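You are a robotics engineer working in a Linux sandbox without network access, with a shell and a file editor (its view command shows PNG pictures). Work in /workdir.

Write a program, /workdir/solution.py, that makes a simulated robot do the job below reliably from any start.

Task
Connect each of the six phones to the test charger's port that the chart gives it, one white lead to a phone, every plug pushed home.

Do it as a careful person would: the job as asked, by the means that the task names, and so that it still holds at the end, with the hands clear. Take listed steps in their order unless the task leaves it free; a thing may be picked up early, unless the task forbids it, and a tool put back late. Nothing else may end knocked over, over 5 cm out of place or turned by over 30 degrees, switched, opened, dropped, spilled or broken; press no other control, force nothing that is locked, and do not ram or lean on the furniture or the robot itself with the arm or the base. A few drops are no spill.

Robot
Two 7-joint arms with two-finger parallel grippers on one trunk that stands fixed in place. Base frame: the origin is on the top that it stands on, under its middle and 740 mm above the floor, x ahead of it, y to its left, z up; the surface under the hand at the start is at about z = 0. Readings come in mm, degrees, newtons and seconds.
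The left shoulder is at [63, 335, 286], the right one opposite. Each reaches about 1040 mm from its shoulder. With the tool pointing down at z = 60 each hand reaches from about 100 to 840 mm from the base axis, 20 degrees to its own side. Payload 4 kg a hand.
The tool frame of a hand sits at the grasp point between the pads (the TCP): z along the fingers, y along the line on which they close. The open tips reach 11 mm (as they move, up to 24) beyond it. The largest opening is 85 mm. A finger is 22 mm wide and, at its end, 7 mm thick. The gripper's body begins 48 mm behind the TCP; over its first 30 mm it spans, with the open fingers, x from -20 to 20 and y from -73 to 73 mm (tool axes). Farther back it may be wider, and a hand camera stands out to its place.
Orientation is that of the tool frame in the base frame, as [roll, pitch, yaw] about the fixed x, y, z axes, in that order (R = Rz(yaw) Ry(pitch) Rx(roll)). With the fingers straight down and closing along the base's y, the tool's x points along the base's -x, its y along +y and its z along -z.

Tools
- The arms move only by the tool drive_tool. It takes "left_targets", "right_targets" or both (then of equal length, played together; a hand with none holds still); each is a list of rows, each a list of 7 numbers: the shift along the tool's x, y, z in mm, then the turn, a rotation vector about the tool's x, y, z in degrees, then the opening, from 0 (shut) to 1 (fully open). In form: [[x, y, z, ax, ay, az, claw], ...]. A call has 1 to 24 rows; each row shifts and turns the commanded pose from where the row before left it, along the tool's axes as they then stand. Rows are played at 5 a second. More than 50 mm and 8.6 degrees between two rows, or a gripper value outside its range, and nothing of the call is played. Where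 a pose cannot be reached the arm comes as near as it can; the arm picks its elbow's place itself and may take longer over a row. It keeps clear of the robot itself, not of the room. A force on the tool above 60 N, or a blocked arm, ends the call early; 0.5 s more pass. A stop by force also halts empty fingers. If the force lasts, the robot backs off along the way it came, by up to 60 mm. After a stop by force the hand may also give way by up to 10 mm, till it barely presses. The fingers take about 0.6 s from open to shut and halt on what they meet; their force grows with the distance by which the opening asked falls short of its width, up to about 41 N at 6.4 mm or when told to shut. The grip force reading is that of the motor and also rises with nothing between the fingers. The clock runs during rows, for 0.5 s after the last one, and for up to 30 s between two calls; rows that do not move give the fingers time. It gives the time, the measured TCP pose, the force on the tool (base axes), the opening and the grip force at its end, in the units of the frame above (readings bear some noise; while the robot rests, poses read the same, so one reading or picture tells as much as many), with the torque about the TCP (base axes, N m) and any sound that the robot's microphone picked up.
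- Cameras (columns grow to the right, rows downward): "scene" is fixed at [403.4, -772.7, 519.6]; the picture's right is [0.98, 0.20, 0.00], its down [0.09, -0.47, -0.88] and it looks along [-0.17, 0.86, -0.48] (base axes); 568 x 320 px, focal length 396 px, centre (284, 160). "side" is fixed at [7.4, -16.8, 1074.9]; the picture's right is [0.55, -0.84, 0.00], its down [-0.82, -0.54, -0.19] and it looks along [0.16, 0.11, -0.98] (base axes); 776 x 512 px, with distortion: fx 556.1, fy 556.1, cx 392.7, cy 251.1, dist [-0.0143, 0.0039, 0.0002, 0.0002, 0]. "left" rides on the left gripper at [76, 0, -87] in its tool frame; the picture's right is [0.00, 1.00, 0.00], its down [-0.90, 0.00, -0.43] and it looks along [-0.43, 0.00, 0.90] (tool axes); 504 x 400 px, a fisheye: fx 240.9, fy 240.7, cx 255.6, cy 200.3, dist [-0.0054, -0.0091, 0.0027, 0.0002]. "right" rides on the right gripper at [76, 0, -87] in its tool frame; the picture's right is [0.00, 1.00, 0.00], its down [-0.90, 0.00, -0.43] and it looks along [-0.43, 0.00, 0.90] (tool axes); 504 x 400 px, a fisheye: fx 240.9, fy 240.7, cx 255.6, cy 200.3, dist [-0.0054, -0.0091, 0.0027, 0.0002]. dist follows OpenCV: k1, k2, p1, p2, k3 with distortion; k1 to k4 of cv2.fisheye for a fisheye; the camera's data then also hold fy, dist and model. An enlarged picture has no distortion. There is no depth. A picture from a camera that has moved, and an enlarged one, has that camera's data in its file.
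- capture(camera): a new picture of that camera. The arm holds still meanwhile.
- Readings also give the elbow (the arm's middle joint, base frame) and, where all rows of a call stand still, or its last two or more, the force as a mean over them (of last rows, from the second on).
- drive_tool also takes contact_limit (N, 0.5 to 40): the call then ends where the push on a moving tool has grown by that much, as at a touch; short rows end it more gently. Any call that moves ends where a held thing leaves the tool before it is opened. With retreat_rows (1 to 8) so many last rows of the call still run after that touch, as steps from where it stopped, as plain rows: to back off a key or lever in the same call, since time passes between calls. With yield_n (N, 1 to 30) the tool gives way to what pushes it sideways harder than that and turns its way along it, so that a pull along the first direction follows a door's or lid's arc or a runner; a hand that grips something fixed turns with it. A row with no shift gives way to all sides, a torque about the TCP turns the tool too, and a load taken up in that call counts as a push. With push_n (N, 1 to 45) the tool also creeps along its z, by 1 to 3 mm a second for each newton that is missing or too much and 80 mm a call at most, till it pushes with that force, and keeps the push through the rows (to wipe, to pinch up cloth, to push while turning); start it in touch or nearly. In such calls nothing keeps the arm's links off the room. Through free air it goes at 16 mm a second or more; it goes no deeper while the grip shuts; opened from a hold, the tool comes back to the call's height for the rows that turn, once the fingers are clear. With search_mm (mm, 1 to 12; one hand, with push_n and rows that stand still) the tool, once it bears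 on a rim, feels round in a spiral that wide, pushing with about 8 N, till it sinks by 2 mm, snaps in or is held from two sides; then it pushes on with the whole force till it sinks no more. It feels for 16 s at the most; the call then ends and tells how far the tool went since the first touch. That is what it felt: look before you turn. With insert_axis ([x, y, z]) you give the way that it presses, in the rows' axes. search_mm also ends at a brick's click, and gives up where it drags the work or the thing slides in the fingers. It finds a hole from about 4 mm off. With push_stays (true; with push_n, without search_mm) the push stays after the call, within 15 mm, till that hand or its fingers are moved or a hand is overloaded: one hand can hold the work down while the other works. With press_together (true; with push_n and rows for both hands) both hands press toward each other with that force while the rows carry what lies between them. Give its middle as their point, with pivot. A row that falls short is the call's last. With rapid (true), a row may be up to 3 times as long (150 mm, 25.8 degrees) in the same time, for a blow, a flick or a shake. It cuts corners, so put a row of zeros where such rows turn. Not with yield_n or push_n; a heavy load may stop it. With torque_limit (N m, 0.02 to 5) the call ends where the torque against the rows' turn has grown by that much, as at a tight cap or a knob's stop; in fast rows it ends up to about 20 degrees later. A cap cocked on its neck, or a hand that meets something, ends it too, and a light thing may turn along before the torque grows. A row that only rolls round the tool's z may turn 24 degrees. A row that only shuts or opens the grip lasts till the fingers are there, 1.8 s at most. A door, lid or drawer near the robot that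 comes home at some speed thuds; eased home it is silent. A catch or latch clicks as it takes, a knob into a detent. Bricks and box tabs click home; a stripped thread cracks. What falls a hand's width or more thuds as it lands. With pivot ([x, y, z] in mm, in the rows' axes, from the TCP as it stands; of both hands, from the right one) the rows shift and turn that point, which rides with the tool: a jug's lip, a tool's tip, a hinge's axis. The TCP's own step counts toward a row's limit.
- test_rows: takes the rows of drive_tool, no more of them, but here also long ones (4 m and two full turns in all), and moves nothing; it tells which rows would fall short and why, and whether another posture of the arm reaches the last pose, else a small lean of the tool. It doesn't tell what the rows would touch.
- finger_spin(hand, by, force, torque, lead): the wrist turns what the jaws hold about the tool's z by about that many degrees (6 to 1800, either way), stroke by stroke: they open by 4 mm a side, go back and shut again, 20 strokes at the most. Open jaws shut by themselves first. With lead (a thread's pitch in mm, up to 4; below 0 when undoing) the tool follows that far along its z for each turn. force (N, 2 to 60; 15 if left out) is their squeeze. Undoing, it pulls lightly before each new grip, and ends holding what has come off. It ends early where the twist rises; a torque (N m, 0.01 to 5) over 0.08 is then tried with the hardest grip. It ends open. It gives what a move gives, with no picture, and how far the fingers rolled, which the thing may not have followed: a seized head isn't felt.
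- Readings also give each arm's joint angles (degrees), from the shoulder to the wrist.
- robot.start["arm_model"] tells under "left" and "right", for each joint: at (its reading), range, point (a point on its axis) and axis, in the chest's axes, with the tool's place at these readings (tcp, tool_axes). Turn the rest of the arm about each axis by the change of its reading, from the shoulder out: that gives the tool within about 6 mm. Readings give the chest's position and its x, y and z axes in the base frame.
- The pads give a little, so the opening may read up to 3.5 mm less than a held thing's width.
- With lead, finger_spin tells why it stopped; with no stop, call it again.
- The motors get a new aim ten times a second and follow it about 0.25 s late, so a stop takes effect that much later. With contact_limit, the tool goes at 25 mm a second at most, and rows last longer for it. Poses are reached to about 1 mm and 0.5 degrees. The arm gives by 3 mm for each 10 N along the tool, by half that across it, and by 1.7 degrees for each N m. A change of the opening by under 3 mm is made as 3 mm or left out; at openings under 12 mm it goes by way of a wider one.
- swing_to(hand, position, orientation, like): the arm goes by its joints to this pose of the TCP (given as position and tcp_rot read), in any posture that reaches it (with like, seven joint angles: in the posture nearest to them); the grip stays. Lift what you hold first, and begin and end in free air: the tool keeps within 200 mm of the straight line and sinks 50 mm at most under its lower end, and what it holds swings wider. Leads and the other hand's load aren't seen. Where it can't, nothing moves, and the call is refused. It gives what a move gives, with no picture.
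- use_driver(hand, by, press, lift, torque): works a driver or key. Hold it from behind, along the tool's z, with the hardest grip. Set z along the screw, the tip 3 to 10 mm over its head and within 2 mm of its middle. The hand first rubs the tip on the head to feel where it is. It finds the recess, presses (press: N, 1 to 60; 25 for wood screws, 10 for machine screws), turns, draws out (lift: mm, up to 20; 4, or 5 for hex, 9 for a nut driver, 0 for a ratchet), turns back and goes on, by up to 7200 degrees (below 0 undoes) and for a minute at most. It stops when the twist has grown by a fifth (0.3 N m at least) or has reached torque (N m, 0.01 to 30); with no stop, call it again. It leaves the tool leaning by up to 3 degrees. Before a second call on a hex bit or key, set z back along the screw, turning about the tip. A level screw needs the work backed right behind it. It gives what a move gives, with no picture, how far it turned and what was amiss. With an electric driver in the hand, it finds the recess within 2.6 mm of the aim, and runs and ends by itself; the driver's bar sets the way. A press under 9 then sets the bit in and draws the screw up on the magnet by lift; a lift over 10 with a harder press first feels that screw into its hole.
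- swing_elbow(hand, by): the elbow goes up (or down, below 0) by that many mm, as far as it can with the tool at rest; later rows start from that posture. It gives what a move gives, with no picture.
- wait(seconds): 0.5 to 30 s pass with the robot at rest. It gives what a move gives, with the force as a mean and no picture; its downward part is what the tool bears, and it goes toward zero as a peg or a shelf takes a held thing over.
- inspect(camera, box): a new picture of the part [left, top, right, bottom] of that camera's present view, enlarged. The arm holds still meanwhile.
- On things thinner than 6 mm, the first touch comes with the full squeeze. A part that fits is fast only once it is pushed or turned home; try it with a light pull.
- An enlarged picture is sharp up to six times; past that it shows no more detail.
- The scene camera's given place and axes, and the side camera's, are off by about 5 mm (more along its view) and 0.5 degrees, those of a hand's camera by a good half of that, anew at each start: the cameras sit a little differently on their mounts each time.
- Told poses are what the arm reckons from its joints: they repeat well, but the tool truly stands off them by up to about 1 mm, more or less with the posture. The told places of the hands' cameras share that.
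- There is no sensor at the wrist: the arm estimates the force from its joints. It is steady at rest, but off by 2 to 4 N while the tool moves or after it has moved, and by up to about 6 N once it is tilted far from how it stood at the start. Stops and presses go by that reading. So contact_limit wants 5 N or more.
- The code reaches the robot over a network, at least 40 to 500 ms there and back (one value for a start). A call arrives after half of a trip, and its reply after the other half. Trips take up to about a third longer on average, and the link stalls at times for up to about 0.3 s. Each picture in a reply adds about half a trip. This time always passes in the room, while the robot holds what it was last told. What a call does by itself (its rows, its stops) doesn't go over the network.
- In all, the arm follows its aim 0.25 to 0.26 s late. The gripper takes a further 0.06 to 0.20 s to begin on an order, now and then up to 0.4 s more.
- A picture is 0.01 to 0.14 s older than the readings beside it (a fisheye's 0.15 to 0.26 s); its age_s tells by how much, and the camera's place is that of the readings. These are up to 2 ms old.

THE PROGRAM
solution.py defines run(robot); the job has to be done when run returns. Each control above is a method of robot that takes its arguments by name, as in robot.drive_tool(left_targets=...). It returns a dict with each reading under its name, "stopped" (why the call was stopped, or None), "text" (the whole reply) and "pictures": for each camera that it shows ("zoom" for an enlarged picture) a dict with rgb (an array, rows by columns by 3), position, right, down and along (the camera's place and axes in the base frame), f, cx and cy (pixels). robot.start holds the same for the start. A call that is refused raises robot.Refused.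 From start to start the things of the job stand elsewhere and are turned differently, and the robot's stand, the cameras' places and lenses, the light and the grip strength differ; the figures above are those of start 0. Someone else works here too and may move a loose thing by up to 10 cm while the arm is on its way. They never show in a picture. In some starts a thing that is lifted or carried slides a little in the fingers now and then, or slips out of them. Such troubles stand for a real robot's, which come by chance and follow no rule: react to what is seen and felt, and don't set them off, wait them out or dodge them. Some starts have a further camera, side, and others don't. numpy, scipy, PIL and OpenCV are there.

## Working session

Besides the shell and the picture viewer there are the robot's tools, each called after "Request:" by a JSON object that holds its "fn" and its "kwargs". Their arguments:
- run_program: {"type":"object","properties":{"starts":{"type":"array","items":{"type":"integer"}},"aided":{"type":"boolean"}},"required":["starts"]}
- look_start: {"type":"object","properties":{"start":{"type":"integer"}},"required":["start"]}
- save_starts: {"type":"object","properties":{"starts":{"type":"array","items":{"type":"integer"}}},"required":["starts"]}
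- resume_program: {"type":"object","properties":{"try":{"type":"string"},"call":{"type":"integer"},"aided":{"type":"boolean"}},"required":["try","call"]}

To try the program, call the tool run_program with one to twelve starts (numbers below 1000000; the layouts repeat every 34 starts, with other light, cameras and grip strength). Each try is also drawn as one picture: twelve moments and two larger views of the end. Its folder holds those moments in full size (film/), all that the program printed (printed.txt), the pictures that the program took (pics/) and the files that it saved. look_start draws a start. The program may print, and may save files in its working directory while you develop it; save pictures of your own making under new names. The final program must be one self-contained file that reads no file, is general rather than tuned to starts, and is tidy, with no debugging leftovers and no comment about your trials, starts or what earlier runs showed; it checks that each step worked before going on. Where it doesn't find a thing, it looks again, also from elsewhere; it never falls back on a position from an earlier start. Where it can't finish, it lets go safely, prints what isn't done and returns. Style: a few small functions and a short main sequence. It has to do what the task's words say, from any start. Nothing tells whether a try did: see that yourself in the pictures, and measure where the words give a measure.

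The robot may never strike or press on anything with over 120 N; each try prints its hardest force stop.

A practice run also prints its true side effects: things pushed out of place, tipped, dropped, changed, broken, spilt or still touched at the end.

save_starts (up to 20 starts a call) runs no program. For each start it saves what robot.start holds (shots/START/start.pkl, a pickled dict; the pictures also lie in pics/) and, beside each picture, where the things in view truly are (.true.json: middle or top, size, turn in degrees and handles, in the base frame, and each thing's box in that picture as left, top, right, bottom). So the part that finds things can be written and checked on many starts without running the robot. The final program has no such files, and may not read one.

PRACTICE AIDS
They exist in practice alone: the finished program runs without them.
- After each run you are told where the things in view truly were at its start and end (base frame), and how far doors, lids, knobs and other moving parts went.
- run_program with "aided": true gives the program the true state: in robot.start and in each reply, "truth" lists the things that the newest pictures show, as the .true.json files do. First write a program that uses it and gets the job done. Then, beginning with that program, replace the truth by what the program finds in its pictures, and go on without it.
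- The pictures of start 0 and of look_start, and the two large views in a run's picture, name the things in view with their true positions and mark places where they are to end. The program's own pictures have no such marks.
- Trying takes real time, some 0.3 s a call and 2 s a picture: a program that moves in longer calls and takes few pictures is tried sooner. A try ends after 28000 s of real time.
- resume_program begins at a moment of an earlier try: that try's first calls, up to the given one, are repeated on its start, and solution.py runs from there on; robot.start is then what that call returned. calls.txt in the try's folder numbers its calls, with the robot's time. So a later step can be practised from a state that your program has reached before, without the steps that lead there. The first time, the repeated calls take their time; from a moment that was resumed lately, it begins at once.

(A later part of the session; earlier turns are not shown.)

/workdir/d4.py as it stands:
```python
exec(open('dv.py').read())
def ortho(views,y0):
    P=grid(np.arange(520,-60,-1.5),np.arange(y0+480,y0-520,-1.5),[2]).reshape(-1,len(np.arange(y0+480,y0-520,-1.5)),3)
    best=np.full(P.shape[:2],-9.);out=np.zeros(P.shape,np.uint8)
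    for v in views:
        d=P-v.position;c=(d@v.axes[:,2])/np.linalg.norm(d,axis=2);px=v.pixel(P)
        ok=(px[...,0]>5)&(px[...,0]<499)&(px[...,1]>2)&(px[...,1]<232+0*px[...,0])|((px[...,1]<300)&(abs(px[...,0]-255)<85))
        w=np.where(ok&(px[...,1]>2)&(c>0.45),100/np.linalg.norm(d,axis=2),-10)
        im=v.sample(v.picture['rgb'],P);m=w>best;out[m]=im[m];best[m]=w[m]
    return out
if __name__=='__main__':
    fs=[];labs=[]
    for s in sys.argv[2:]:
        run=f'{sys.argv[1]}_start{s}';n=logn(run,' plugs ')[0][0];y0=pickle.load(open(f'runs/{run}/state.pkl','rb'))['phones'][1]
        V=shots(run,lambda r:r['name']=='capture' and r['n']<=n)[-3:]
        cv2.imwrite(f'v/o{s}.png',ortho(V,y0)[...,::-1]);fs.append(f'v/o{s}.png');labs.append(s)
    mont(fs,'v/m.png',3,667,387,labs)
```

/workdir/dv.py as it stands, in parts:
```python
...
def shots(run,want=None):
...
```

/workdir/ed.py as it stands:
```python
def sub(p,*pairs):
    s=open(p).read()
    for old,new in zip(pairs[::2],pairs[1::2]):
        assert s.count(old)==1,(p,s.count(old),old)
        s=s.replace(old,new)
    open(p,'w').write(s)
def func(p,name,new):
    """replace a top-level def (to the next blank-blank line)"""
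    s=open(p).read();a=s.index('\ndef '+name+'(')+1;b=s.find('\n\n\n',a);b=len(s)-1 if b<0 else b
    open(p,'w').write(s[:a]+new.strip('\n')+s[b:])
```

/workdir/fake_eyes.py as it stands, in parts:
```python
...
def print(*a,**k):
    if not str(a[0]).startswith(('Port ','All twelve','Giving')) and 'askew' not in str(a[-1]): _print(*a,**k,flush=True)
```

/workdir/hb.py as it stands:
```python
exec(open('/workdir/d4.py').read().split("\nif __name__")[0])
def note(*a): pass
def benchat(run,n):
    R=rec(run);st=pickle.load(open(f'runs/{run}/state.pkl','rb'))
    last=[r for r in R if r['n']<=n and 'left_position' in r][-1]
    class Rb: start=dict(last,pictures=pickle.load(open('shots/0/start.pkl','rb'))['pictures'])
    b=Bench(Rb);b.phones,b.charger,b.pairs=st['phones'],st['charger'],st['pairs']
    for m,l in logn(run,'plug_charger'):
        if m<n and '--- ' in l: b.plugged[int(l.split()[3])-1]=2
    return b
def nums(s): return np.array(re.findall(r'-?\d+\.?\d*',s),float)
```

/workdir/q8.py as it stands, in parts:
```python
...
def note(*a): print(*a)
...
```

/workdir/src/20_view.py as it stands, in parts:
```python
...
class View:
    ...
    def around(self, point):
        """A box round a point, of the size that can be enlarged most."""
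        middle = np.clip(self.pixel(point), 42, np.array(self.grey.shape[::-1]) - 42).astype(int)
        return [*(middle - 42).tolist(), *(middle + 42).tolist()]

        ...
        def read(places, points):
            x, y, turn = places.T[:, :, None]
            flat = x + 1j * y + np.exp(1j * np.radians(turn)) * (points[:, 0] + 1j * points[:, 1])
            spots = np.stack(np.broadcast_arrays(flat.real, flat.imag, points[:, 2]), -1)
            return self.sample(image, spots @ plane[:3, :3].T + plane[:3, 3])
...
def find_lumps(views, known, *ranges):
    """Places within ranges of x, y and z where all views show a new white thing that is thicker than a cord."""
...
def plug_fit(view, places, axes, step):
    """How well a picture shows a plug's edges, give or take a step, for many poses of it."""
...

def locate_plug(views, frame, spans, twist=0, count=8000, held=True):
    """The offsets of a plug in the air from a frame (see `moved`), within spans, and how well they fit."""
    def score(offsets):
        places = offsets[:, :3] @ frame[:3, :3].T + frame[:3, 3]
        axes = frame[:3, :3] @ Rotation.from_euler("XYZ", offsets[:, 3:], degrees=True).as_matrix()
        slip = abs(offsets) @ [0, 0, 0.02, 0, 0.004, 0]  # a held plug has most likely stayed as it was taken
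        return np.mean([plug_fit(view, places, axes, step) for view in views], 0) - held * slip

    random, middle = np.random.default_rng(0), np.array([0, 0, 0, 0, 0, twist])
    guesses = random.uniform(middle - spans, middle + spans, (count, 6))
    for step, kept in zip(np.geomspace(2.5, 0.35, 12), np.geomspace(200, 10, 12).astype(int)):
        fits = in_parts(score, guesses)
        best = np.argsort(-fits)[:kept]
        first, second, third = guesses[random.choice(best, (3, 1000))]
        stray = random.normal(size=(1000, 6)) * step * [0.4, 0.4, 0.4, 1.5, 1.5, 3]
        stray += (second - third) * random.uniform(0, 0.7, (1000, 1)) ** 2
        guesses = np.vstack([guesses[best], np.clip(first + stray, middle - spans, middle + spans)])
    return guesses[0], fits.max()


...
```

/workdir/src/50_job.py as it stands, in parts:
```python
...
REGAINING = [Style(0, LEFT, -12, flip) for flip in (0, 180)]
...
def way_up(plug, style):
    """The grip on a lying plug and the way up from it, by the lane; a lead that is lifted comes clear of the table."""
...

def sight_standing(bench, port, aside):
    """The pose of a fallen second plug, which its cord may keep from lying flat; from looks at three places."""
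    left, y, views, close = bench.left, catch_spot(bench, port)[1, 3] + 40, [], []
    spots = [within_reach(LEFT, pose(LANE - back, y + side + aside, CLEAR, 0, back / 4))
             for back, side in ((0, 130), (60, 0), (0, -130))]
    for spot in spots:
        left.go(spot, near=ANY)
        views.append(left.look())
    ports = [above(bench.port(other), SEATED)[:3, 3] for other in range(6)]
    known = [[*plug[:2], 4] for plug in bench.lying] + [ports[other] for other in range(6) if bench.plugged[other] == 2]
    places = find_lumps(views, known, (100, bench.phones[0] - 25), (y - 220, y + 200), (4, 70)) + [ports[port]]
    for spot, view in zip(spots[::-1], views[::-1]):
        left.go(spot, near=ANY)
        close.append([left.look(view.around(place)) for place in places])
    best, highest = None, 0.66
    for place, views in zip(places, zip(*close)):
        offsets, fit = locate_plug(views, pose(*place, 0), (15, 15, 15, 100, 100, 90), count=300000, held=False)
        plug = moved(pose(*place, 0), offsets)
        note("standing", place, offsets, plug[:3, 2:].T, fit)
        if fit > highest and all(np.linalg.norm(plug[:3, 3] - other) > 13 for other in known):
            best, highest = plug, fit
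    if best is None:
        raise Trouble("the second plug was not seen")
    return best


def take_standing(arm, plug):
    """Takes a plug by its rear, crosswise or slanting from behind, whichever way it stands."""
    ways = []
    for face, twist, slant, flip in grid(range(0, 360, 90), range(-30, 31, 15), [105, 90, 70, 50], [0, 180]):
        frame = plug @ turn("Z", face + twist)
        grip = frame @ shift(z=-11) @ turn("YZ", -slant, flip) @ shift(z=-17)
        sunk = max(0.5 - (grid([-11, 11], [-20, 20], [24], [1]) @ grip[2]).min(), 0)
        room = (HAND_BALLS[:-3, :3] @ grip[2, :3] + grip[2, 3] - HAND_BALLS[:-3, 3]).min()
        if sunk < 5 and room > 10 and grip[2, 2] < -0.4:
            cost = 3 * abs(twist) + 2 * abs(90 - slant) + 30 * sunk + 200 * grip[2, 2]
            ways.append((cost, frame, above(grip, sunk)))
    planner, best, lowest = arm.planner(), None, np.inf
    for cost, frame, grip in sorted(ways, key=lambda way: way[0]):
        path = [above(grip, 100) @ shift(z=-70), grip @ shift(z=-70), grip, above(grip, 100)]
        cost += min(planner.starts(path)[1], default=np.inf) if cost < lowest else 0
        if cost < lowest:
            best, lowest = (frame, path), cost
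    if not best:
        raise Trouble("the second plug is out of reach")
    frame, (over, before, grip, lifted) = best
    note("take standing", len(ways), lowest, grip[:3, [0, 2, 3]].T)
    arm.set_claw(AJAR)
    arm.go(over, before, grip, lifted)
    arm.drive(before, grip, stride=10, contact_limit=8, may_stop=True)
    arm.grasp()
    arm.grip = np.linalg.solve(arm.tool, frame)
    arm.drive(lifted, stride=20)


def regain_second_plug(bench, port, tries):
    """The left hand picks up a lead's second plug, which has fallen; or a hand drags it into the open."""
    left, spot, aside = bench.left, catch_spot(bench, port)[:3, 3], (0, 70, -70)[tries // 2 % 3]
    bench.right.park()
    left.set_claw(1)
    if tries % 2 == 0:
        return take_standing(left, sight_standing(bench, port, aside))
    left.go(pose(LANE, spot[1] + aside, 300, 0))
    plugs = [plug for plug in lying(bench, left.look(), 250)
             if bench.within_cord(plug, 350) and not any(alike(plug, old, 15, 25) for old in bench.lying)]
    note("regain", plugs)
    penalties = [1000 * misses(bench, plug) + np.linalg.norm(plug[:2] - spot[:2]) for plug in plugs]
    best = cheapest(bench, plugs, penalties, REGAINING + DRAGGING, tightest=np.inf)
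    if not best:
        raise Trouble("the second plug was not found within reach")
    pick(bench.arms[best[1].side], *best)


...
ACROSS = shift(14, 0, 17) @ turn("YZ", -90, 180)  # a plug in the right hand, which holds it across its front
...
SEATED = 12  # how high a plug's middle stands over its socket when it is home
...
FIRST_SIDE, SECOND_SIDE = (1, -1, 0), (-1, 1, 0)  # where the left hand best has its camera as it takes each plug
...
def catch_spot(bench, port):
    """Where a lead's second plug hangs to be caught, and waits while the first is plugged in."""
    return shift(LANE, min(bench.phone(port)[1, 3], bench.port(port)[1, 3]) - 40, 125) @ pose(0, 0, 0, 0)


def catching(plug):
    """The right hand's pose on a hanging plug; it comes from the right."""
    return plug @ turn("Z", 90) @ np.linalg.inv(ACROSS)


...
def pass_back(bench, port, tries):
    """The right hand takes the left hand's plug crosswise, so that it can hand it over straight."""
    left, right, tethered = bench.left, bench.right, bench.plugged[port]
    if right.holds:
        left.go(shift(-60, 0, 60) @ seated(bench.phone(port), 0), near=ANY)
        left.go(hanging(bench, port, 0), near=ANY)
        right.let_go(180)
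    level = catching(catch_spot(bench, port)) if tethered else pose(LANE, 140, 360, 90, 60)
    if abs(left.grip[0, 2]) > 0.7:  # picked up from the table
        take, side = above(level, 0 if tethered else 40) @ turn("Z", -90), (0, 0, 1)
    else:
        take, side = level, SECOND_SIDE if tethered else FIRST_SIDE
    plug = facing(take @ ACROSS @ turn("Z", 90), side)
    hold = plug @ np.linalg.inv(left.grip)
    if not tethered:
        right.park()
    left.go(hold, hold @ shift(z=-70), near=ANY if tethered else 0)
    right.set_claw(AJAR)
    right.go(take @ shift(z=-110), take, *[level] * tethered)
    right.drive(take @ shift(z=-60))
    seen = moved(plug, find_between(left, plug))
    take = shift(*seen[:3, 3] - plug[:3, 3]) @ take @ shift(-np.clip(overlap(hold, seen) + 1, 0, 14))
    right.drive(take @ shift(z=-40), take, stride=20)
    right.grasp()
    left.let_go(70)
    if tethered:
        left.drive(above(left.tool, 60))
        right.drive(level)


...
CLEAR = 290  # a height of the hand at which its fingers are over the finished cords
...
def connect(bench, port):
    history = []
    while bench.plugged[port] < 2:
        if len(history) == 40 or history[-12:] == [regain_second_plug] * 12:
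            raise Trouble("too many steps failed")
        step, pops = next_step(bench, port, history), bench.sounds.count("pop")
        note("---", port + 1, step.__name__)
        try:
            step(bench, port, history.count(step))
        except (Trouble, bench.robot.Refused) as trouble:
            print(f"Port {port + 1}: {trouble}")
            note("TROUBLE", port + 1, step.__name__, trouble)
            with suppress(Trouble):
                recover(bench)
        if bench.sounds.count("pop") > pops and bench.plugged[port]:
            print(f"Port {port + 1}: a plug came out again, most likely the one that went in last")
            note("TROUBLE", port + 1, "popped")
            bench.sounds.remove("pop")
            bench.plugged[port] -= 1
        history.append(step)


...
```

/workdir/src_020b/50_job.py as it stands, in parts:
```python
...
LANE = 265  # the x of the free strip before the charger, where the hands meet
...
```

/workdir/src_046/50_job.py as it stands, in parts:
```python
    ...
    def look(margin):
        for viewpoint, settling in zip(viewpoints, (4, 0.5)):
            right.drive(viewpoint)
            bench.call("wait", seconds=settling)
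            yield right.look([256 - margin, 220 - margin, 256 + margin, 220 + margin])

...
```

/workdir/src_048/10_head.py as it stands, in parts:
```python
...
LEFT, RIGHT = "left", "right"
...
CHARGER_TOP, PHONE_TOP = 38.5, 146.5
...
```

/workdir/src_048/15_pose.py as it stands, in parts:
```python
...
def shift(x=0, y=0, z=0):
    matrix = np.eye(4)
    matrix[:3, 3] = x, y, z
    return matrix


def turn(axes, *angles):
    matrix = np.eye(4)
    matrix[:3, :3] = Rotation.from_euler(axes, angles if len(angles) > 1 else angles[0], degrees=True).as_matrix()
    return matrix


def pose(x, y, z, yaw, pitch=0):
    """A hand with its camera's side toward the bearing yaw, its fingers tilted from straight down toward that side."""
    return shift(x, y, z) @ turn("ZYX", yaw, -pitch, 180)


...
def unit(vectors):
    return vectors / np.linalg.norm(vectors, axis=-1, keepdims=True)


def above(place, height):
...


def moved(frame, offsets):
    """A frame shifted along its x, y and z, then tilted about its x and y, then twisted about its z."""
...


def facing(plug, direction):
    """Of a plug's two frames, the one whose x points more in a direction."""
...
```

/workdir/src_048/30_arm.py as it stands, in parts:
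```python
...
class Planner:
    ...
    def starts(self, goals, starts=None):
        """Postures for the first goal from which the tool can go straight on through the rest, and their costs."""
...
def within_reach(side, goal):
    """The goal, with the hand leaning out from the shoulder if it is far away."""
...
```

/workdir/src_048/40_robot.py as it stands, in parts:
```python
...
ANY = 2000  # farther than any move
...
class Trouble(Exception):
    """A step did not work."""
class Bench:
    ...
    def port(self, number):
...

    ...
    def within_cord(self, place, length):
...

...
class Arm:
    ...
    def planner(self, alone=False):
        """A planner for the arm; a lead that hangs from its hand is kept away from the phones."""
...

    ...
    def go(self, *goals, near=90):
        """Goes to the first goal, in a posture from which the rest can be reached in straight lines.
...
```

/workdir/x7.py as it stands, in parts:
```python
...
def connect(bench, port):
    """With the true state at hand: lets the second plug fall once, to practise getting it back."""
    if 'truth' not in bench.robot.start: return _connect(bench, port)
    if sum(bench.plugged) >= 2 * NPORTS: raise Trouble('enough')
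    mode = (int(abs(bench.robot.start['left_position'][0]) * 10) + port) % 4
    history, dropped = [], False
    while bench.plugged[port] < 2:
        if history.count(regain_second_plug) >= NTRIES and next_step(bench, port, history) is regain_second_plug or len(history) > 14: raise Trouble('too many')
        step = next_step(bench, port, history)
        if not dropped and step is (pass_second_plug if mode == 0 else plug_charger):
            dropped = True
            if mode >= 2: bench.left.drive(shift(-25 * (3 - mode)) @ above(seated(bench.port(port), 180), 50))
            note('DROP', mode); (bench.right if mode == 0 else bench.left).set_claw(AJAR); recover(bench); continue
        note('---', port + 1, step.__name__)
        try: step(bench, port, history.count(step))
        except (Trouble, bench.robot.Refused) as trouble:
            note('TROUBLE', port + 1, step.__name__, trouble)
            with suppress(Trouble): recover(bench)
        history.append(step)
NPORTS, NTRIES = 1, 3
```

View /workdir/v/m.png

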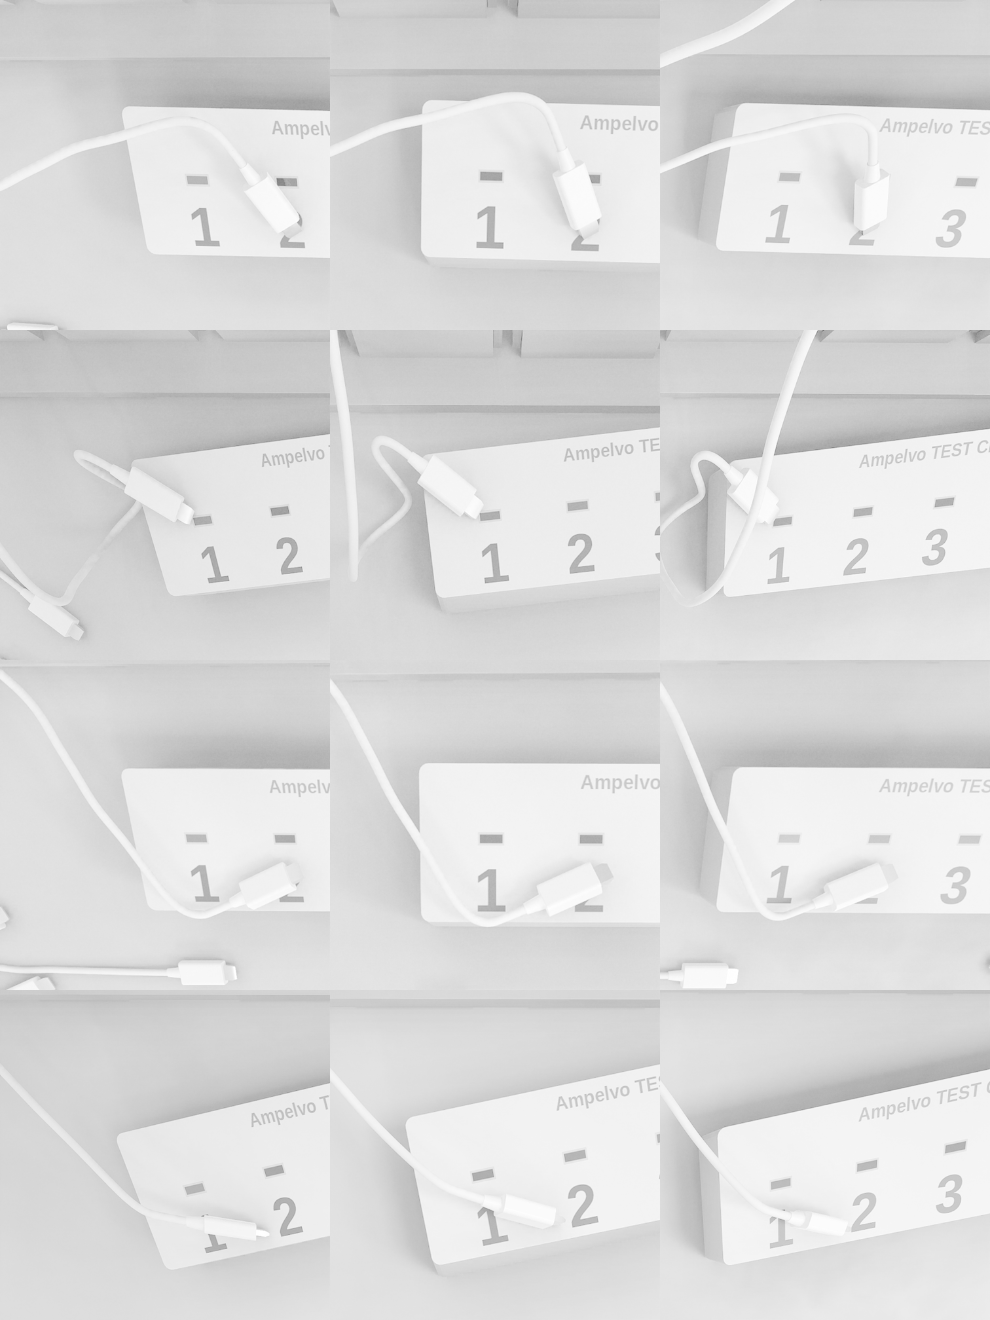

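```bash
cd /workdir && cat > q9.py <<'EOF'
exec(open('hb.py').read())
import time
np.set_printoptions(precision=2,suppress=True,linewidth=200)
for s,n,t in((0,101,(325,94,48)),(13,123,(386,304,45)),(17,101,(291,101,44)),(3,122,None),(2,94,'none'),(11,124,'none')):
    run=f'051_start{s}';R=rec(run);b=benchat(run,n)
    ns=[r['n'] for r in R if r['name']=='inspect' and r['n']<=n][-12:][3::4]
    V=shots(run,ns)
    V=[v if isinstance(v,View) else v['view'] if isinstance(v,dict) else v[0] for v in V]
    fr=pose(*above(b.port(0),10)[:3,3],0);t0=time.time()
    o,fit=locate_plug(V,fr,(35,50,6,100,100,90),count=500000,held=False)
    print(s,t,moved(fr,o)[:3,2:].T.ravel(),round(fit,2),round(time.time()-t0,1),flush=True)
EOF
cat > q10.py <<'EOF'
exec(open('hb.py').read())
np.set_printoptions(precision=2,suppress=True,linewidth=200)
for s,n in((22,155),(11,129),(2,99),(5,96),(3,135)):
    run=f'051_start{s}';b=benchat(run,n);b.plugged=[1,0,0,0,0,0];b.left.claw=0;port=0
    level=catching(catch_spot(b,port));out=[]
    for slant in (90,50):
      for flip in (0,180):
        grip=np.linalg.inv(shift(z=-11) @ turn("YZ", -slant, flip) @ shift(z=-17))
        take,side=level@turn("Z",-90),(0,0,1)
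        plug=facing(take@ACROSS@turn("Z",90),side);hold=plug@np.linalg.inv(grip)
        out.append((slant,flip,round(grip[0,2],1),len(b.left.planner().starts([hold,hold@shift(z=-70)])[0]),hold[:3,0].round(1)))
    print(s,out,flush=True)
print([ (st.flip, np.linalg.solve(way_up(np.array([250,200,0.]),st)[0], shift(250,200,4)@turn("ZYZ",0,90,180))[0,2].round(1)) for st in REGAINING])
EOF
(timeout 100 python3 q10.py &) ; timeout 100 python3 q9.py
```

```text
22 [(90, 0, np.float64(1.0), 0, array([ 1.,  0., -0.])), (90, 180, np.float64(-1.0), 0, array([-1., -0.,  0.])), (50, 0, np.float64(0.8), 0, array([0.8, 0. , 0.6])), (50, 180, np.float64(-0.8), 0, array([-0.8, -0. , -0.6]))]
11 [(90, 0, np.float64(1.0), 0, array([ 1.,  0., -0.])), (90, 180, np.float64(-1.0), 0, array([-1., -0.,  0.])), (50, 0, np.float64(0.8), 0, array([0.8, 0. , 0.6])), (50, 180, np.float64(-0.8), 0, array([-0.8, -0. , -0.6]))]
2 [(90, 0, np.float64(1.0), 58, array([ 1.,  0., -0.])), (90, 180, np.float64(-1.0), 58, array([-1., -0.,  0.])), (50, 0, np.float64(0.8), 0, array([0.8, 0. , 0.6])), (50, 180, np.float64(-0.8), 0, array([-0.8, -0. , -0.6]))]
5 [(90, 0, np.float64(1.0), 52, array([ 1.,  0., -0.])), (90, 180, np.float64(-1.0), 52, array([-1., -0.,  0.])), (50, 0, np.float64(0.8), 0, array([0.8, 0. , 0.6])), (50, 180, np.float64(-0.8), 0, array([-0.8, -0. , -0.6]))]
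3 [(90, 0, np.float64(1.0), 112, array([ 1.,  0., -0.])), (90, 180, np.float64(-1.0), 110, array([-1., -0.,  0.])), (50, 0, np.float64(0.8), 0, array([0.8, 0. , 0.6])), (50, 180, np.float64(-0.8), 0, array([-0.8, -0. , -0.6]))]
[(0, np.float64(-1.0)), (180, np.float64(1.0))]
0 (325, 94, 48) [ -0.78  -0.39  -0.49 325.26  92.85  47.37] 0.6 34.0
13 (386, 304, 45) [ -0.51  -0.8   -0.3  386.58 304.45  44.7 ] 0.7 27.2
17 (291, 101, 44) [  0.4   -0.92  -0.05 291.67 100.57  44.77] 0.58 29.0
```

```bash
cd /workdir && grep -n -A12 "^def facing\|^def overlap\|^def askew" src/50_job.py src/15_pose.py | cut -d- -f3- | head -50; cat > q10.py <<'EOF'
exec(open('hb.py').read())
np.set_printoptions(precision=2,suppress=True,linewidth=200)
opts=[(up,roll,side) for side in ((0,0,1),(0,1,0)) for up in (0,60) for roll in (-90,-45,0,45,90)]
print(opts)
for s,n in((22,155),(11,129),(2,99),(3,135)):
    run=f'051_start{s}';b=benchat(run,n);b.plugged=[1,0,0,0,0,0];b.left.claw=0;port=0
    level=catching(catch_spot(b,port));P=b.left.planner(alone=True);Q=b.right.planner(alone=True)
    print(s,'right',[len(Q.starts([above(level,up)@turn('Z',r)@shift(z=-110),above(level,up)@turn('Z',r),level])[0]) for up,r,_ in opts[:10]])
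    for slant in (90,50):
      for flip in (0,180):
        grip=np.linalg.inv(shift(z=-11) @ turn("YZ", -slant, flip) @ shift(z=-17));out=[]
        for up,roll,side in opts:
            take=above(level,up)@turn("Z",roll)
            plug=facing(take@ACROSS@turn("Z",90),side);hold=plug@np.linalg.inv(grip)
            c=P.starts([hold,hold@shift(z=-70)])[1]
            out.append('%4d'%min(c) if len(c) else '   .')
        print(s,slant,'%3d'%flip,*out,flush=True)
EOF
cat > q9b.py <<'EOF'
exec(open('q9.py').read().replace("(0,101,(325,94,48)),(13,123,(386,304,45)),(17,101,(291,101,44)),",""))
EOF
(timeout 75 python3 q9b.py > /tmp/q9b.txt &) ; timeout 70 python3 q10.py; cat /tmp/q9b.txt
```

```text
src/50_job.py:356:def overlap(hand, plug):
    """How far a hand's fingertips reach beyond a plug's middle, toward its tip."""
    return (grid([-11, 11], [-14, 14], [24], [1]) @ np.linalg.solve(plug, hand).T)[:, 2].max()


src/50_job.py:361:def askew(arm):
    """Whether the left hand holds its plug too badly to push it home."""
    x, _, depth = arm.grip[:3, 3]
    return abs(x) > 4.5 or depth > BEHIND + 5 or abs(arm.grip[0, 2]) > 0.18 or abs(arm.read("opening") - WIDE) > 0.9


def find_between(arm, frame):
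    """The offsets from a frame of the plug between a hand's fingers, as both hands' cameras show it."""
    views = [hand.look(FINGERS) for hand in arm.bench.arms.values()]
    offsets, fit = locate_plug(views, frame, (11, 1.5, 12, 2, 40, 0 if arm.across else 90), arm.twist)
    note("held by", arm.side, arm.read("opening"), offsets, fit)
    return offsets if fit > 0.42 else [0, 0, 0, 0, 0, arm.twist]


src/15_pose.py:53:def facing(plug, direction):
    """Of a plug's two frames, the one whose x points more in a direction."""
    return plug if plug[:3, 0] @ direction > 0 else plug @ turn("Z", 180)
[(0, -90, (0, 0, 1)), (0, -45, (0, 0, 1)), (0, 0, (0, 0, 1)), (0, 45, (0, 0, 1)), (0, 90, (0, 0, 1)), (60, -90, (0, 0, 1)), (60, -45, (0, 0, 1)), (60, 0, (0, 0, 1)), (60, 45, (0, 0, 1)), (60, 90, (0, 0, 1)), (0, -90, (0, 1, 0)), (0, -45, (0, 1, 0)), (0, 0, (0, 1, 0)), (0, 45, (0, 1, 0)), (0, 90, (0, 1, 0)), (60, -90, (0, 1, 0)), (60, -45, (0, 1, 0)), (60, 0, (0, 1, 0)), (60, 45, (0, 1, 0)), (60, 90, (0, 1, 0))]
22 right [20, 28, 35, 21, 16, 22, 30, 34, 24, 18]
22 90   0    .   15    .    .   37   33   14    .    .   20    .   15    .    .    .   33   14    .    .    .
22 90 180    .    3    .    .   37   37   14    .    .   20    .    3    .    .    .   37   14    .    .    .
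22 50   0    .   35    .   42   15    .   20    .   25   12    .   35   43    .    .    .   20   28    .    .
22 50 180    .   36    .   41   62    .   21    .   25   11    .   36   20    .    .    .   21   28    .    .
11 right [45, 52, 53, 33, 25, 42, 49, 55, 38, 25]
11 90   0    .   15    .    .   42   41   16    .    .   26    .   15    .    .    .   41   16    .    .    .
11 90 180    .    5    .    .   42   56   19    .    .   24    .    5    .    .    .   56   19    .    .    .
11 50   0    .   41    .   50   15    .   25    .   32   16    .   41   43    .    .    .   25   30    .    .
11 50 180    .   47    .   47   62    .   31    .   29   12    .   47   26    .    .    .   31   32    .    .
2 right [40, 40, 44, 22, 19, 0, 0, 0, 0, 0]
2 90   0    2   14    .    .    3    1   14    .    .    0    2   14    .    .    .    1   14    .    .    .
2 90 180    2    3    .    .    4    1   13    .    .    0    2    3    .    .    .    1   13    .    .    .
2 50   0    .    1    .    1   15    .    0    .    1   13    .    1   45    .    .    .    0   28    .    .
2 50 180    .    1    .    1   61    .    1    .    1   14    .    1   21    .    .    .    1   27    .    .
3 right [59, 74, 76, 42, 32, 54, 69, 74, 46, 32]
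3 90   0   43   16    .    .   32   28   13    .    .   16   43   16    .    .    .   28   13    .    .    .
3 90 180   44    3    .    .   32   29   13    .    .   16   44    3    .    .    .   29   13    .    .    .
3 50   0    .   30    .   36   16    .   16    .   21   10    .   30   48    .    .    .   16   27    .    .
3 50 180    .   30    .   36   67    .   16    .   20   11    .   30   19    .    .    .   16   26    .    .
```

```bash
cd /workdir && cat > /tmp/e.py <<'EOF'
exec(open('/workdir/ed.py').read())
p='/workdir/src/50_job.py'
func(p,'sight_standing','''
def sight_fallen(bench, port, aside):
    """The pose of a second plug that has fallen on the table or on the charger; from looks at three places."""
    left, y, views, close = bench.left, catch_spot(bench, port)[1, 3] + 40, [], []
    spots = [within_reach(LEFT, pose(LANE - back, y + side + aside, CLEAR, 0, back / 4))
             for back, side in ((0, 130), (60, 0), (0, -130))]
    for spot in spots:
        left.go(spot, near=ANY)
        views.append(left.look())
    ports = [above(bench.port(other), SEATED)[:3, 3] for other in range(6)]
    known = [[*plug[:2], 4] for plug in bench.lying] + [ports[other] for other in range(6) if bench.plugged[other] == 2]
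    lumps = find_lumps(views, known, (100, bench.phones[0] - 25), (y - 220, y + 200), (4, 70))
    searches = [(lump, (15, 15, 15), 0.68) for lump in lumps] + [(ports[port], (35, 50, 8), 0.53)]
    for spot, view in zip(spots[::-1], views[::-1]):
        left.go(spot, near=ANY)
        close.append([left.look(view.around(place)) for place, _, _ in searches])
    found = []
    for (place, spans, enough), views in zip(searches, zip(*close)):
        frame = pose(*place, 0)
        offsets, fit = locate_plug(views, frame, (*spans, 100, 100, 90), count=400000, held=False, known=known)
        note("standing", place, offsets, moved(frame, offsets)[:3, 2:].T, fit)
        found += [(fit, moved(frame, offsets))] * int(fit > enough)
    if not found:
        raise Trouble("the second plug was not seen")
    return max(found, key=lambda plug: plug[0])[1]
''')
sub(p,'def take_standing(arm, plug):','def take_fallen(arm, plug):',
'return take_standing(left, sight_standing(bench, port, aside))','return take_fallen(left, sight_fallen(bench, port, aside))',
'''whichever way it stands."""
    ways = []
''','''whichever way its cord lets it lie or stand."""
    ways, floor = [], CHARGER_TOP * (plug[2, 3] > CHARGER_TOP)
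''',
'sunk = max(0.5 - (grid','sunk = max(floor + 0.5 - (grid',
'if sunk < 5 and room > 10 and','if sunk < 5 and room > floor + 10 and',
'bench.within_cord(plug, 350)','bench.within_cord(plug, 320)',
'''    if abs(left.grip[0, 2]) > 0.7:  # picked up from the table
        take, side = above(level, 0 if tethered else 40) @ turn("Z", -90), (0, 0, 1)
    else:
        take, side = level, SECOND_SIDE if tethered else FIRST_SIDE
    plug = facing(take @ ACROSS @ turn("Z", 90), side)
    hold = plug @ np.linalg.inv(left.grip)
''','''    ways = [(level, SECOND_SIDE if tethered else FIRST_SIDE)]
    if abs(left.grip[0, 2]) > 0.7:  # picked up from the table
        ways = [(above(level, 0 if tethered else 40) @ turn("Z", roll), (0, 0, 1)) for roll in (-90, -45)]
    for take, side in ways:
        plug = facing(take @ ACROSS @ turn("Z", 90), side)
        hold = plug @ np.linalg.inv(left.grip)
        if len(left.planner(alone=True).starts([hold, hold @ shift(z=-70)])[0]):
            break
''')
sub('/workdir/src/20_view.py','count=8000, held=True):','count=8000, held=True, known=()):',
'''within spans, and how well they fit."""
    def score(offsets):''','''within spans, and how well they fit.

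    The places of known plugs are left out.
    """
    def score(offsets):''',
'''        return np.mean([plug_fit(view, places, axes, step) for view in views], 0) - held * slip
''','''        taken = (cdist(places, np.reshape(known, (-1, 3))) < 13).any(1)
        return np.mean([plug_fit(view, places, axes, step) for view in views], 0) - held * slip - taken
''')
EOF
python3 /tmp/e.py && python3 build.py dev nosnap x7.py && cat q8.py | head -30; cat /tmp/q9b.txt
```

```text
1545 lines
exec(open('hb.py').read())
import time
b=benchat('047_start204',330);print(b.plugged)
def note(*a): print(*a)
class A:
    planner=lambda s:b.left.planner(alone=True)
    def set_claw(s,c): raise StopIteration
for P in (pose(269,-139,19,20),pose(260,-20,12,0,60),pose(230,0,8,170,75),pose(332,-40,55,30,25),pose(380,-140,19,0)):
    t=time.time()
    try: take_standing(A(),P)
    except StopIteration: pass
    except Trouble as e: print(e)
    print(time.time()-t)
3 None [ -0.14  -0.92  -0.35 332.55 485.2   46.97] 0.63 27.0
```

```bash
cd /workdir && cat > q8.py <<'EOF'
exec(open('hb.py').read())
np.set_printoptions(precision=2,suppress=True,linewidth=200)
import time
def note(*a): print('  ',*a)
class A:
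    planner=lambda s:b.left.planner()
    def set_claw(s,c): raise StopIteration
def fr(a,p):
    z=unit(np.array(a,float));x=unit(np.array([0,0,1.])-z[2]*z);M=np.eye(4);M[:3]=np.c_[x,np.cross(z,x),z,p];return M
def go(P):
    t=time.time()
    try: take_fallen(A(),P)
    except StopIteration: pass
    except Trouble as e: print('  ',e)
    print('  t',round(time.time()-t,1),flush=True)
for s,n,a,p in((0,101,(-.78,-.39,-.49),(325,93,47.4)),(13,123,(-.51,-.8,-.3),(386.6,304.5,44.7)),(17,101,(.4,-.92,-.05),(291.7,100.6,44.8)),(3,122,(-.14,-.92,-.35),(332.5,485.2,47)),(22,113,(-.63,-.77,-.02),(273.7,261.3,2.3)),(10,92,(-.37,-.93,-.04),(330,74,5))):
    b=benchat(f'051_start{s}',n);b.plugged=[1,0,0,0,0,0];print(s,b.charger);go(fr(a,p))
EOF
cat > q9b.py <<'EOF'
exec(open('q9.py').read().replace("(0,101,(325,94,48)),(13,123,(386,304,45)),(17,101,(291,101,44)),(3,122,None),","").replace("500000","400000").replace("b.port(0),10","b.port(0),12").replace("35,50,6","35,50,8"))
EOF
(timeout 75 python3 q9b.py > /tmp/q9b.txt &) ; timeout 70 python3 q8.py; sleep 20; cat /tmp/q9b.txt; grep -n -A14 "^def furniture" src/30_arm.py; grep -n -B1 -A6 "^HAND_BALLS" src/30_arm.py
```

```text
0 [328.56  22.52  -0.38]
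   take standing 32 -72.98566792639912 [[ -0.78  -0.39  -0.49]
 [  0.44   0.22  -0.87]
 [326.13  93.56  67.61]]
  t 1.2
13 [383.7  177.78   7.23]
   take standing 12 -16.62991428367272 [[ -0.51  -0.8   -0.3 ]
 [  0.16   0.25  -0.95]
 [389.48 309.02  65.2 ]]
  t 1.6
17 [311.48  25.48   0.23]
   take standing 6 -49.63941470152845 [[ -0.4    0.92   0.05]
 [ -0.02   0.05  -1.  ]
 [287.66 109.9   63.52]]
  t 0.3
3 [370.67 396.44  12.06]
   take standing 28 -59.28226683986907 [[  0.14   0.93   0.35]
 [  0.05   0.35  -0.94]
 [333.15 489.46  66.78]]
  t 1.2
22 [365.   180.15  11.47]
   the second plug is out of reach
  t 0.0
10 [380.96  71.85  -2.02]
   the second plug is out of reach
  t 0.2
2 none [  0.08   0.54  -0.84 325.28  95.74  42.72] 0.42 20.7
2 none [  0.08   0.55  -0.83 325.28  95.84  42.65] 0.42 22.9
78:def furniture(phones, ports):
79-    """Boxes (lowest corner, highest corner) that the arms have to keep out of."""
80-    (x, y), far = phones[:2], 3000
81-    return np.array([
82-        [[-far, -far, -far], [far, far, -20]],  # table
83-        [[-far, y + 475, -far], [far, far, far]],  # left wall
84-        [[-far, -far, -far], [-190, far, far]],  # behind the robot
85-        [[x + 270, -far, -far], [far, far, far]],  # front wall
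86-        [[x + 80, y - 280, 0], [far, y + 280, 150]], [[x + 150, y - 280, 0], [far, y + 280, 275]],  # chart
87-        [[x + 20, -far, 0], [far, y - 280, 130]],  # bottles and cards
88-        [[x - 255, y - 660, 0], [x + 20, y - 410, 33]],  # caddy
89-        [[x - 6, y - 235, 0], [x + 6, y + 235, PHONE_TOP]], [[x - 18, y - 245, 0], [x + 18, y + 245, 45]],  # rack
90-        [[-100, -28, 0], [85, 28, 75]], [[-100, -30, 0], [10, 30, 1100]],  # the camera's pole
91-        *([port - [35, 31, CHARGER_TOP], port + [35, 31, 0]] for port in ports)])
92-
10-# Balls (x, y, z, radius) in the tool frame that enclose the wrist, the hand and its camera.
11:HAND_BALLS = np.array([[0, 0, -255, 47], [0, 0, -200, 47], [0, 0, -150, 47], [0, 0, -105, 45], [-30, 0, -100, 27],
12-                       [50, 0, -98, 27], [78, 0, -98, 27], [0, 45, -68, 20], [0, -45, -68, 20], [0, 0, -25, 22],
13-                       [0, 12, 5, 12], [0, -12, 5, 12]])
14-
15-
16-def chain(side, joints):
17-    """For postures in rows: the joints' places and axes, and the tool's place and axes."""
```

```bash
cd /workdir && sed -i 's/if sunk < 5 and room/if sunk < 6.5 and room/' src/50_job.py && sed -i 's/NPORTS, NTRIES = 1, 3/NPORTS, NTRIES = 1, 1/' x7.py && python3 build.py dev nosnap x7.py && timeout 60 python3 q8.py | tail -10; for r in 047 048 049 050 051; do echo $r $(stat -c '%y' runs/${r}_start*/calls.txt | cut -c12-19 | sort | tr '\n' ' '); echo "   first pics" $(for d in runs/${r}_start*; do ls -tr --time-style=+%H:%M -l $d/pics | sed -n 2p | awk '{print $6}'; done | sort | tr '\n' ' '); done; grep -h "END real" runs/047*/log.txt | awk '{print $NF}' | tr '\n' ' '
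```

```text
1545 lines
   take standing 32 -59.28226683986907 [[  0.14   0.93   0.35]
 [  0.05   0.35  -0.94]
 [333.15 489.46  66.78]]
  t 1.0
22 [365.   180.15  11.47]
   the second plug is out of reach
  t 0.1
10 [380.96  71.85  -2.02]
   the second plug is out of reach
  t 0.4
047 00:00:00 00:00:00 00:00:00 00:00:00 00:00:00 00:00:00 00:00:00 00:00:00 00:00:00 00:00:00 00:00:00 00:00:00
   first pics 00:00 00:00 00:00 00:00 00:00 00:00 00:00 00:00 00:00 00:00 00:00 00:00
048 00:00:00 00:00:00 00:00:00 00:00:00 00:00:00 00:00:00 00:00:00 00:00:00 00:00:00 00:00:00 00:00:00 00:00:00
   first pics 00:00 00:00 00:00 00:00 00:00 00:00 00:00 00:00 00:00 00:00 00:00 00:00
049 00:00:00 00:00:00 00:00:00 00:00:00 00:00:00 00:00:00 00:00:00 00:00:00 00:00:00 00:00:00 00:00:00 00:00:00
   first pics 00:00 00:00 00:00 00:00 00:00 00:00 00:00 00:00 00:00 00:00 00:00 00:00
050 00:00:00 00:00:00 00:00:00 00:00:00 00:00:00 00:00:00 00:00:00 00:00:00 00:00:00 00:00:00
   first pics 00:00 00:00 00:00 00:00 00:00 00:00 00:00 00:00 00:00 00:00
051 00:00:00 00:00:00 00:00:00 00:00:00 00:00:00 00:00:00 00:00:00 00:00:00 00:00:00 00:00:00
   first pics 00:00 00:00 00:00 00:00 00:00 00:00 00:00 00:00 00:00 00:00
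2986.18 2944.48 2791.27 3271.25 3443.02 2822.58 3302.82 2575.84 2950.60 1423.34 3109.05 4082.48 
```

```bash
cd /workdir && sed -i 's/history\[-12:\] == \[regain_second_plug\] \* 12/history[-8:] == [regain_second_plug] * 8/' src/50_job.py && sed -i 's/or len(history) > 14/or len(history) > 11/' x7.py && python3 build.py dev nosnap x7.py && python3 -c "import solution"
```

```text
1545 lines
```

Request:
{"fn": "run_program", "kwargs": {"starts": [0,11,13,17], "aided": true}}

```text
start 0: the program ran to its end; ended at 355 s after 150 calls; force stops 0; side effects: none; picture: runs/052_start0/film.png
truly, at the start (base frame, mm): white charging lead middle [184.0, 283.0, 2.0]; charging lead plug middle [154.0, 182.0, 4.0], turned -16.0 degrees; charging lead plug middle [194.0, 170.0, 4.0], turned -16.0 degrees; white charging lead middle [239.0, 362.0, 2.0]; charging lead plug middle [210.0, 256.0, 4.0], turned -4.0 degrees; charging lead plug middle [252.0, 252.0, 4.0], turned -4.0 degrees; white charging lead middle [379.0, 320.0, 2.0]; charging lead plug middle [306.0, 240.0, 4.0], turned -34.0 degrees; charging lead plug middle [341.0, 216.0, 4.0], turned -34.0 degrees; white charging lead middle [82.0, -174.0, 2.0]; charging lead plug middle [97.0, -65.0, 4.0], turned -19.0 degrees; charging lead plug middle [136.0, -79.0, 4.0], turned -19.0 degrees; white charging lead middle [217.0, -187.0, 2.0]; charging lead plug middle [185.0, -81.0, 4.0], turned 6.0 degrees; charging lead plug middle [227.0, -77.0, 4.0], turned 6.0 degrees; white charging lead middle [315.0, -290.0, 2.0]
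truly, at the end (base frame, mm): white charging lead middle [184.0, 283.0, 2.0]; charging lead plug middle [154.0, 182.0, 4.0], turned -16.0 degrees; charging lead plug middle [194.0, 170.0, 4.0], turned -16.0 degrees; white charging lead middle [239.0, 362.0, 2.0]; charging lead plug middle [210.0, 256.0, 4.0], turned -4.0 degrees; charging lead plug middle [252.0, 252.0, 4.0], turned -4.0 degrees; white charging lead middle [349.0, 188.0, 105.0]; charging lead plug middle [335.0, 130.0, 51.0], turned 90.0 degrees; charging lead plug middle [417.0, 165.0, 159.0], turned 88.0 degrees; white charging lead middle [82.0, -174.0, 2.0]; charging lead plug middle [97.0, -65.0, 4.0], turned -19.0 degrees; charging lead plug middle [136.0, -79.0, 4.0], turned -19.0 degrees; white charging lead middle [217.0, -187.0, 2.0]; charging lead plug middle [185.0, -81.0, 4.0], turned 6.0 degrees; charging lead plug middle [227.0, -77.0, 4.0], turned 6.0 degrees; white charging lead middle [315.0, -290.0, 2.0]

start 11: the program ran to its end; ended at 438 s after 166 calls; force stops 0; side effects: none; picture: runs/052_start11/film.png
truly, at the start (base frame, mm): white charging lead middle [123.0, 542.0, 2.0]; charging lead plug middle [118.0, 432.0, 4.0], turned 8.0 degrees; charging lead plug middle [159.0, 439.0, 4.0], turned 8.0 degrees; white charging lead middle [221.0, 515.0, 2.0]; charging lead plug middle [201.0, 407.0, 4.0], turned 0.0 degrees; charging lead plug middle [243.0, 407.0, 4.0], turned 0.0 degrees; white charging lead middle [427.0, 613.0, 2.0]; charging lead plug middle [372.0, 518.0, 4.0], turned -19.0 degrees; charging lead plug middle [411.0, 504.0, 4.0], turned -19.0 degrees; white charging lead middle [284.0, -54.0, 3.0]; charging lead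 plug middle [261.0, 47.0, 4.0], turned 0.0 degrees; charging lead plug middle [303.0, 46.0, 4.0], turned 0.0 degrees; white charging lead middle [222.0, 29.0, 2.0]; charging lead plug middle [190.0, 135.0, 4.0], turned 6.0 degrees; charging lead plug middle [232.0, 139.0, 4.0], turned 6.0 degrees; white charging lead middle [389.0, -44.0, 2.0]
truly, at the end (base frame, mm): white charging lead middle [123.0, 542.0, 2.0]; charging lead plug middle [118.0, 432.0, 4.0], turned 8.0 degrees; charging lead plug middle [159.0, 439.0, 4.0], turned 8.0 degrees; white charging lead middle [221.0, 515.0, 2.0]; charging lead plug middle [201.0, 407.0, 4.0], turned 0.0 degrees; charging lead plug middle [243.0, 407.0, 4.0], turned 0.0 degrees; white charging lead middle [426.0, 418.0, 103.0]; charging lead plug middle [467.0, 414.0, 159.0], turned 90.0 degrees; charging lead plug middle [357.0, 415.0, 51.0], turned 89.0 degrees; white charging lead middle [284.0, -54.0, 3.0]; charging lead plug middle [261.0, 47.0, 4.0], turned 0.0 degrees; charging lead plug middle [303.0, 46.0, 4.0], turned 0.0 degrees; white charging lead middle [222.0, 29.0, 2.0]; charging lead plug middle [190.0, 135.0, 4.0], turned 6.0 degrees; charging lead plug middle [232.0, 139.0, 4.0], turned 6.0 degrees; white charging lead middle [389.0, -44.0, 2.0]

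start 13: the program ran to its end; ended at 407 s after 175 calls; force stops 0; side effects: none; picture: runs/052_start13/film.png
truly, at the start (base frame, mm): white charging lead middle [222.0, 432.0, 2.0]; charging lead plug middle [187.0, 327.0, 4.0], turned -7.0 degrees; charging lead plug middle [229.0, 322.0, 4.0], turned -7.0 degrees; white charging lead middle [360.0, 512.0, 3.0]; charging lead plug middle [287.0, 429.0, 4.0], turned -30.0 degrees; charging lead plug middle [323.0, 409.0, 4.0], turned -29.0 degrees; white charging lead middle [419.0, 540.0, 3.0]; charging lead plug middle [381.0, 438.0, 4.0], turned -11.0 degrees; charging lead plug middle [414.0, 430.0, 4.0], turned -12.0 degrees; white charging lead middle [140.0, -121.0, 2.0]; charging lead plug middle [188.0, -22.0, 4.0], turned -37.0 degrees; charging lead plug middle [222.0, -47.0, 4.0], turned -37.0 degrees; white charging lead middle [265.0, -7.0, 3.0]; charging lead plug middle [201.0, 84.0, 4.0], turned 24.0 degrees; charging lead plug middle [240.0, 100.0, 4.0], turned 24.0 degrees; white charging lead middle [308.0, -107.0, 2.0]
truly, at the end (base frame, mm): white charging lead middle [222.0, 432.0, 2.0]; charging lead plug middle [187.0, 327.0, 4.0], turned -7.0 degrees; charging lead plug middle [229.0, 322.0, 4.0], turned -7.0 degrees; white charging lead middle [398.0, 462.0, 2.0]; charging lead plug middle [288.0, 426.0, 4.0], turned -58.0 degrees; charging lead plug middle [322.0, 390.0, 4.0], turned -66.0 degrees; white charging lead middle [375.0, 275.0, 56.0]; charging lead plug middle [255.0, 228.0, 6.0], turned 98.0 degrees; charging lead plug middle [375.0, 284.0, 51.0], turned -83.0 degrees; white charging lead middle [140.0, -121.0, 2.0]; charging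 lead plug middle [188.0, -22.0, 4.0], turned -37.0 degrees; charging lead plug middle [222.0, -47.0, 4.0], turned -37.0 degrees; white charging lead middle [265.0, -7.0, 3.0]; charging lead plug middle [201.0, 84.0, 4.0], turned 24.0 degrees; charging lead plug middle [240.0, 100.0, 4.0], turned 24.0 degrees; white charging lead middle [308.0, -107.0, 2.0]

start 17: the program ran to its end; ended at 378 s after 160 calls; force stops 0; side effects: none; picture: runs/052_start17/film.png
truly, at the start (base frame, mm): white charging lead middle [214.0, 265.0, 2.0]; charging lead plug middle [196.0, 159.0, 4.0], turned 4.0 degrees; charging lead plug middle [237.0, 156.0, 4.0], turned 0.0 degrees; white charging lead middle [206.0, 370.0, 3.0]; charging lead plug middle [224.0, 261.0, 4.0], turned 22.0 degrees; charging lead plug middle [265.0, 276.0, 4.0], turned 21.0 degrees; white charging lead middle [354.0, 312.0, 2.0]; charging lead plug middle [296.0, 219.0, 4.0], turned -21.0 degrees; charging lead plug middle [335.0, 204.0, 4.0], turned -21.0 degrees; white charging lead middle [96.0, -193.0, 3.0]; charging lead plug middle [139.0, -88.0, 4.0], turned -34.0 degrees; charging lead plug middle [175.0, -118.0, 4.0], turned -30.0 degrees; white charging lead middle [173.0, -113.0, 2.0]; charging lead plug middle [197.0, -8.0, 4.0], turned -26.0 degrees; charging lead plug middle [237.0, -21.0, 4.0], turned -23.0 degrees; white charging lead middle [353.0, -278.0, 2.0]
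truly, at the end (base frame, mm): white charging lead middle [214.0, 265.0, 2.0]; charging lead plug middle [196.0, 159.0, 4.0], turned 4.0 degrees; charging lead plug middle [237.0, 156.0, 4.0], turned 0.0 degrees; white charging lead middle [206.0, 370.0, 3.0]; charging lead plug middle [224.0, 261.0, 4.0], turned 22.0 degrees; charging lead plug middle [265.0, 276.0, 4.0], turned 21.0 degrees; white charging lead middle [379.0, 157.0, 95.0]; charging lead plug middle [317.0, 132.0, 51.0], turned 90.0 degrees; charging lead plug middle [417.0, 165.0, 159.0], turned 89.0 degrees; white charging lead middle [96.0, -193.0, 3.0]; charging lead plug middle [139.0, -88.0, 4.0], turned -34.0 degrees; charging lead plug middle [175.0, -118.0, 4.0], turned -30.0 degrees; white charging lead middle [173.0, -113.0, 2.0]; charging lead plug middle [197.0, -8.0, 4.0], turned -26.0 degrees; charging lead plug middle [237.0, -21.0, 4.0], turned -23.0 degrees; white charging lead middle [353.0, -278.0, 2.0]
```

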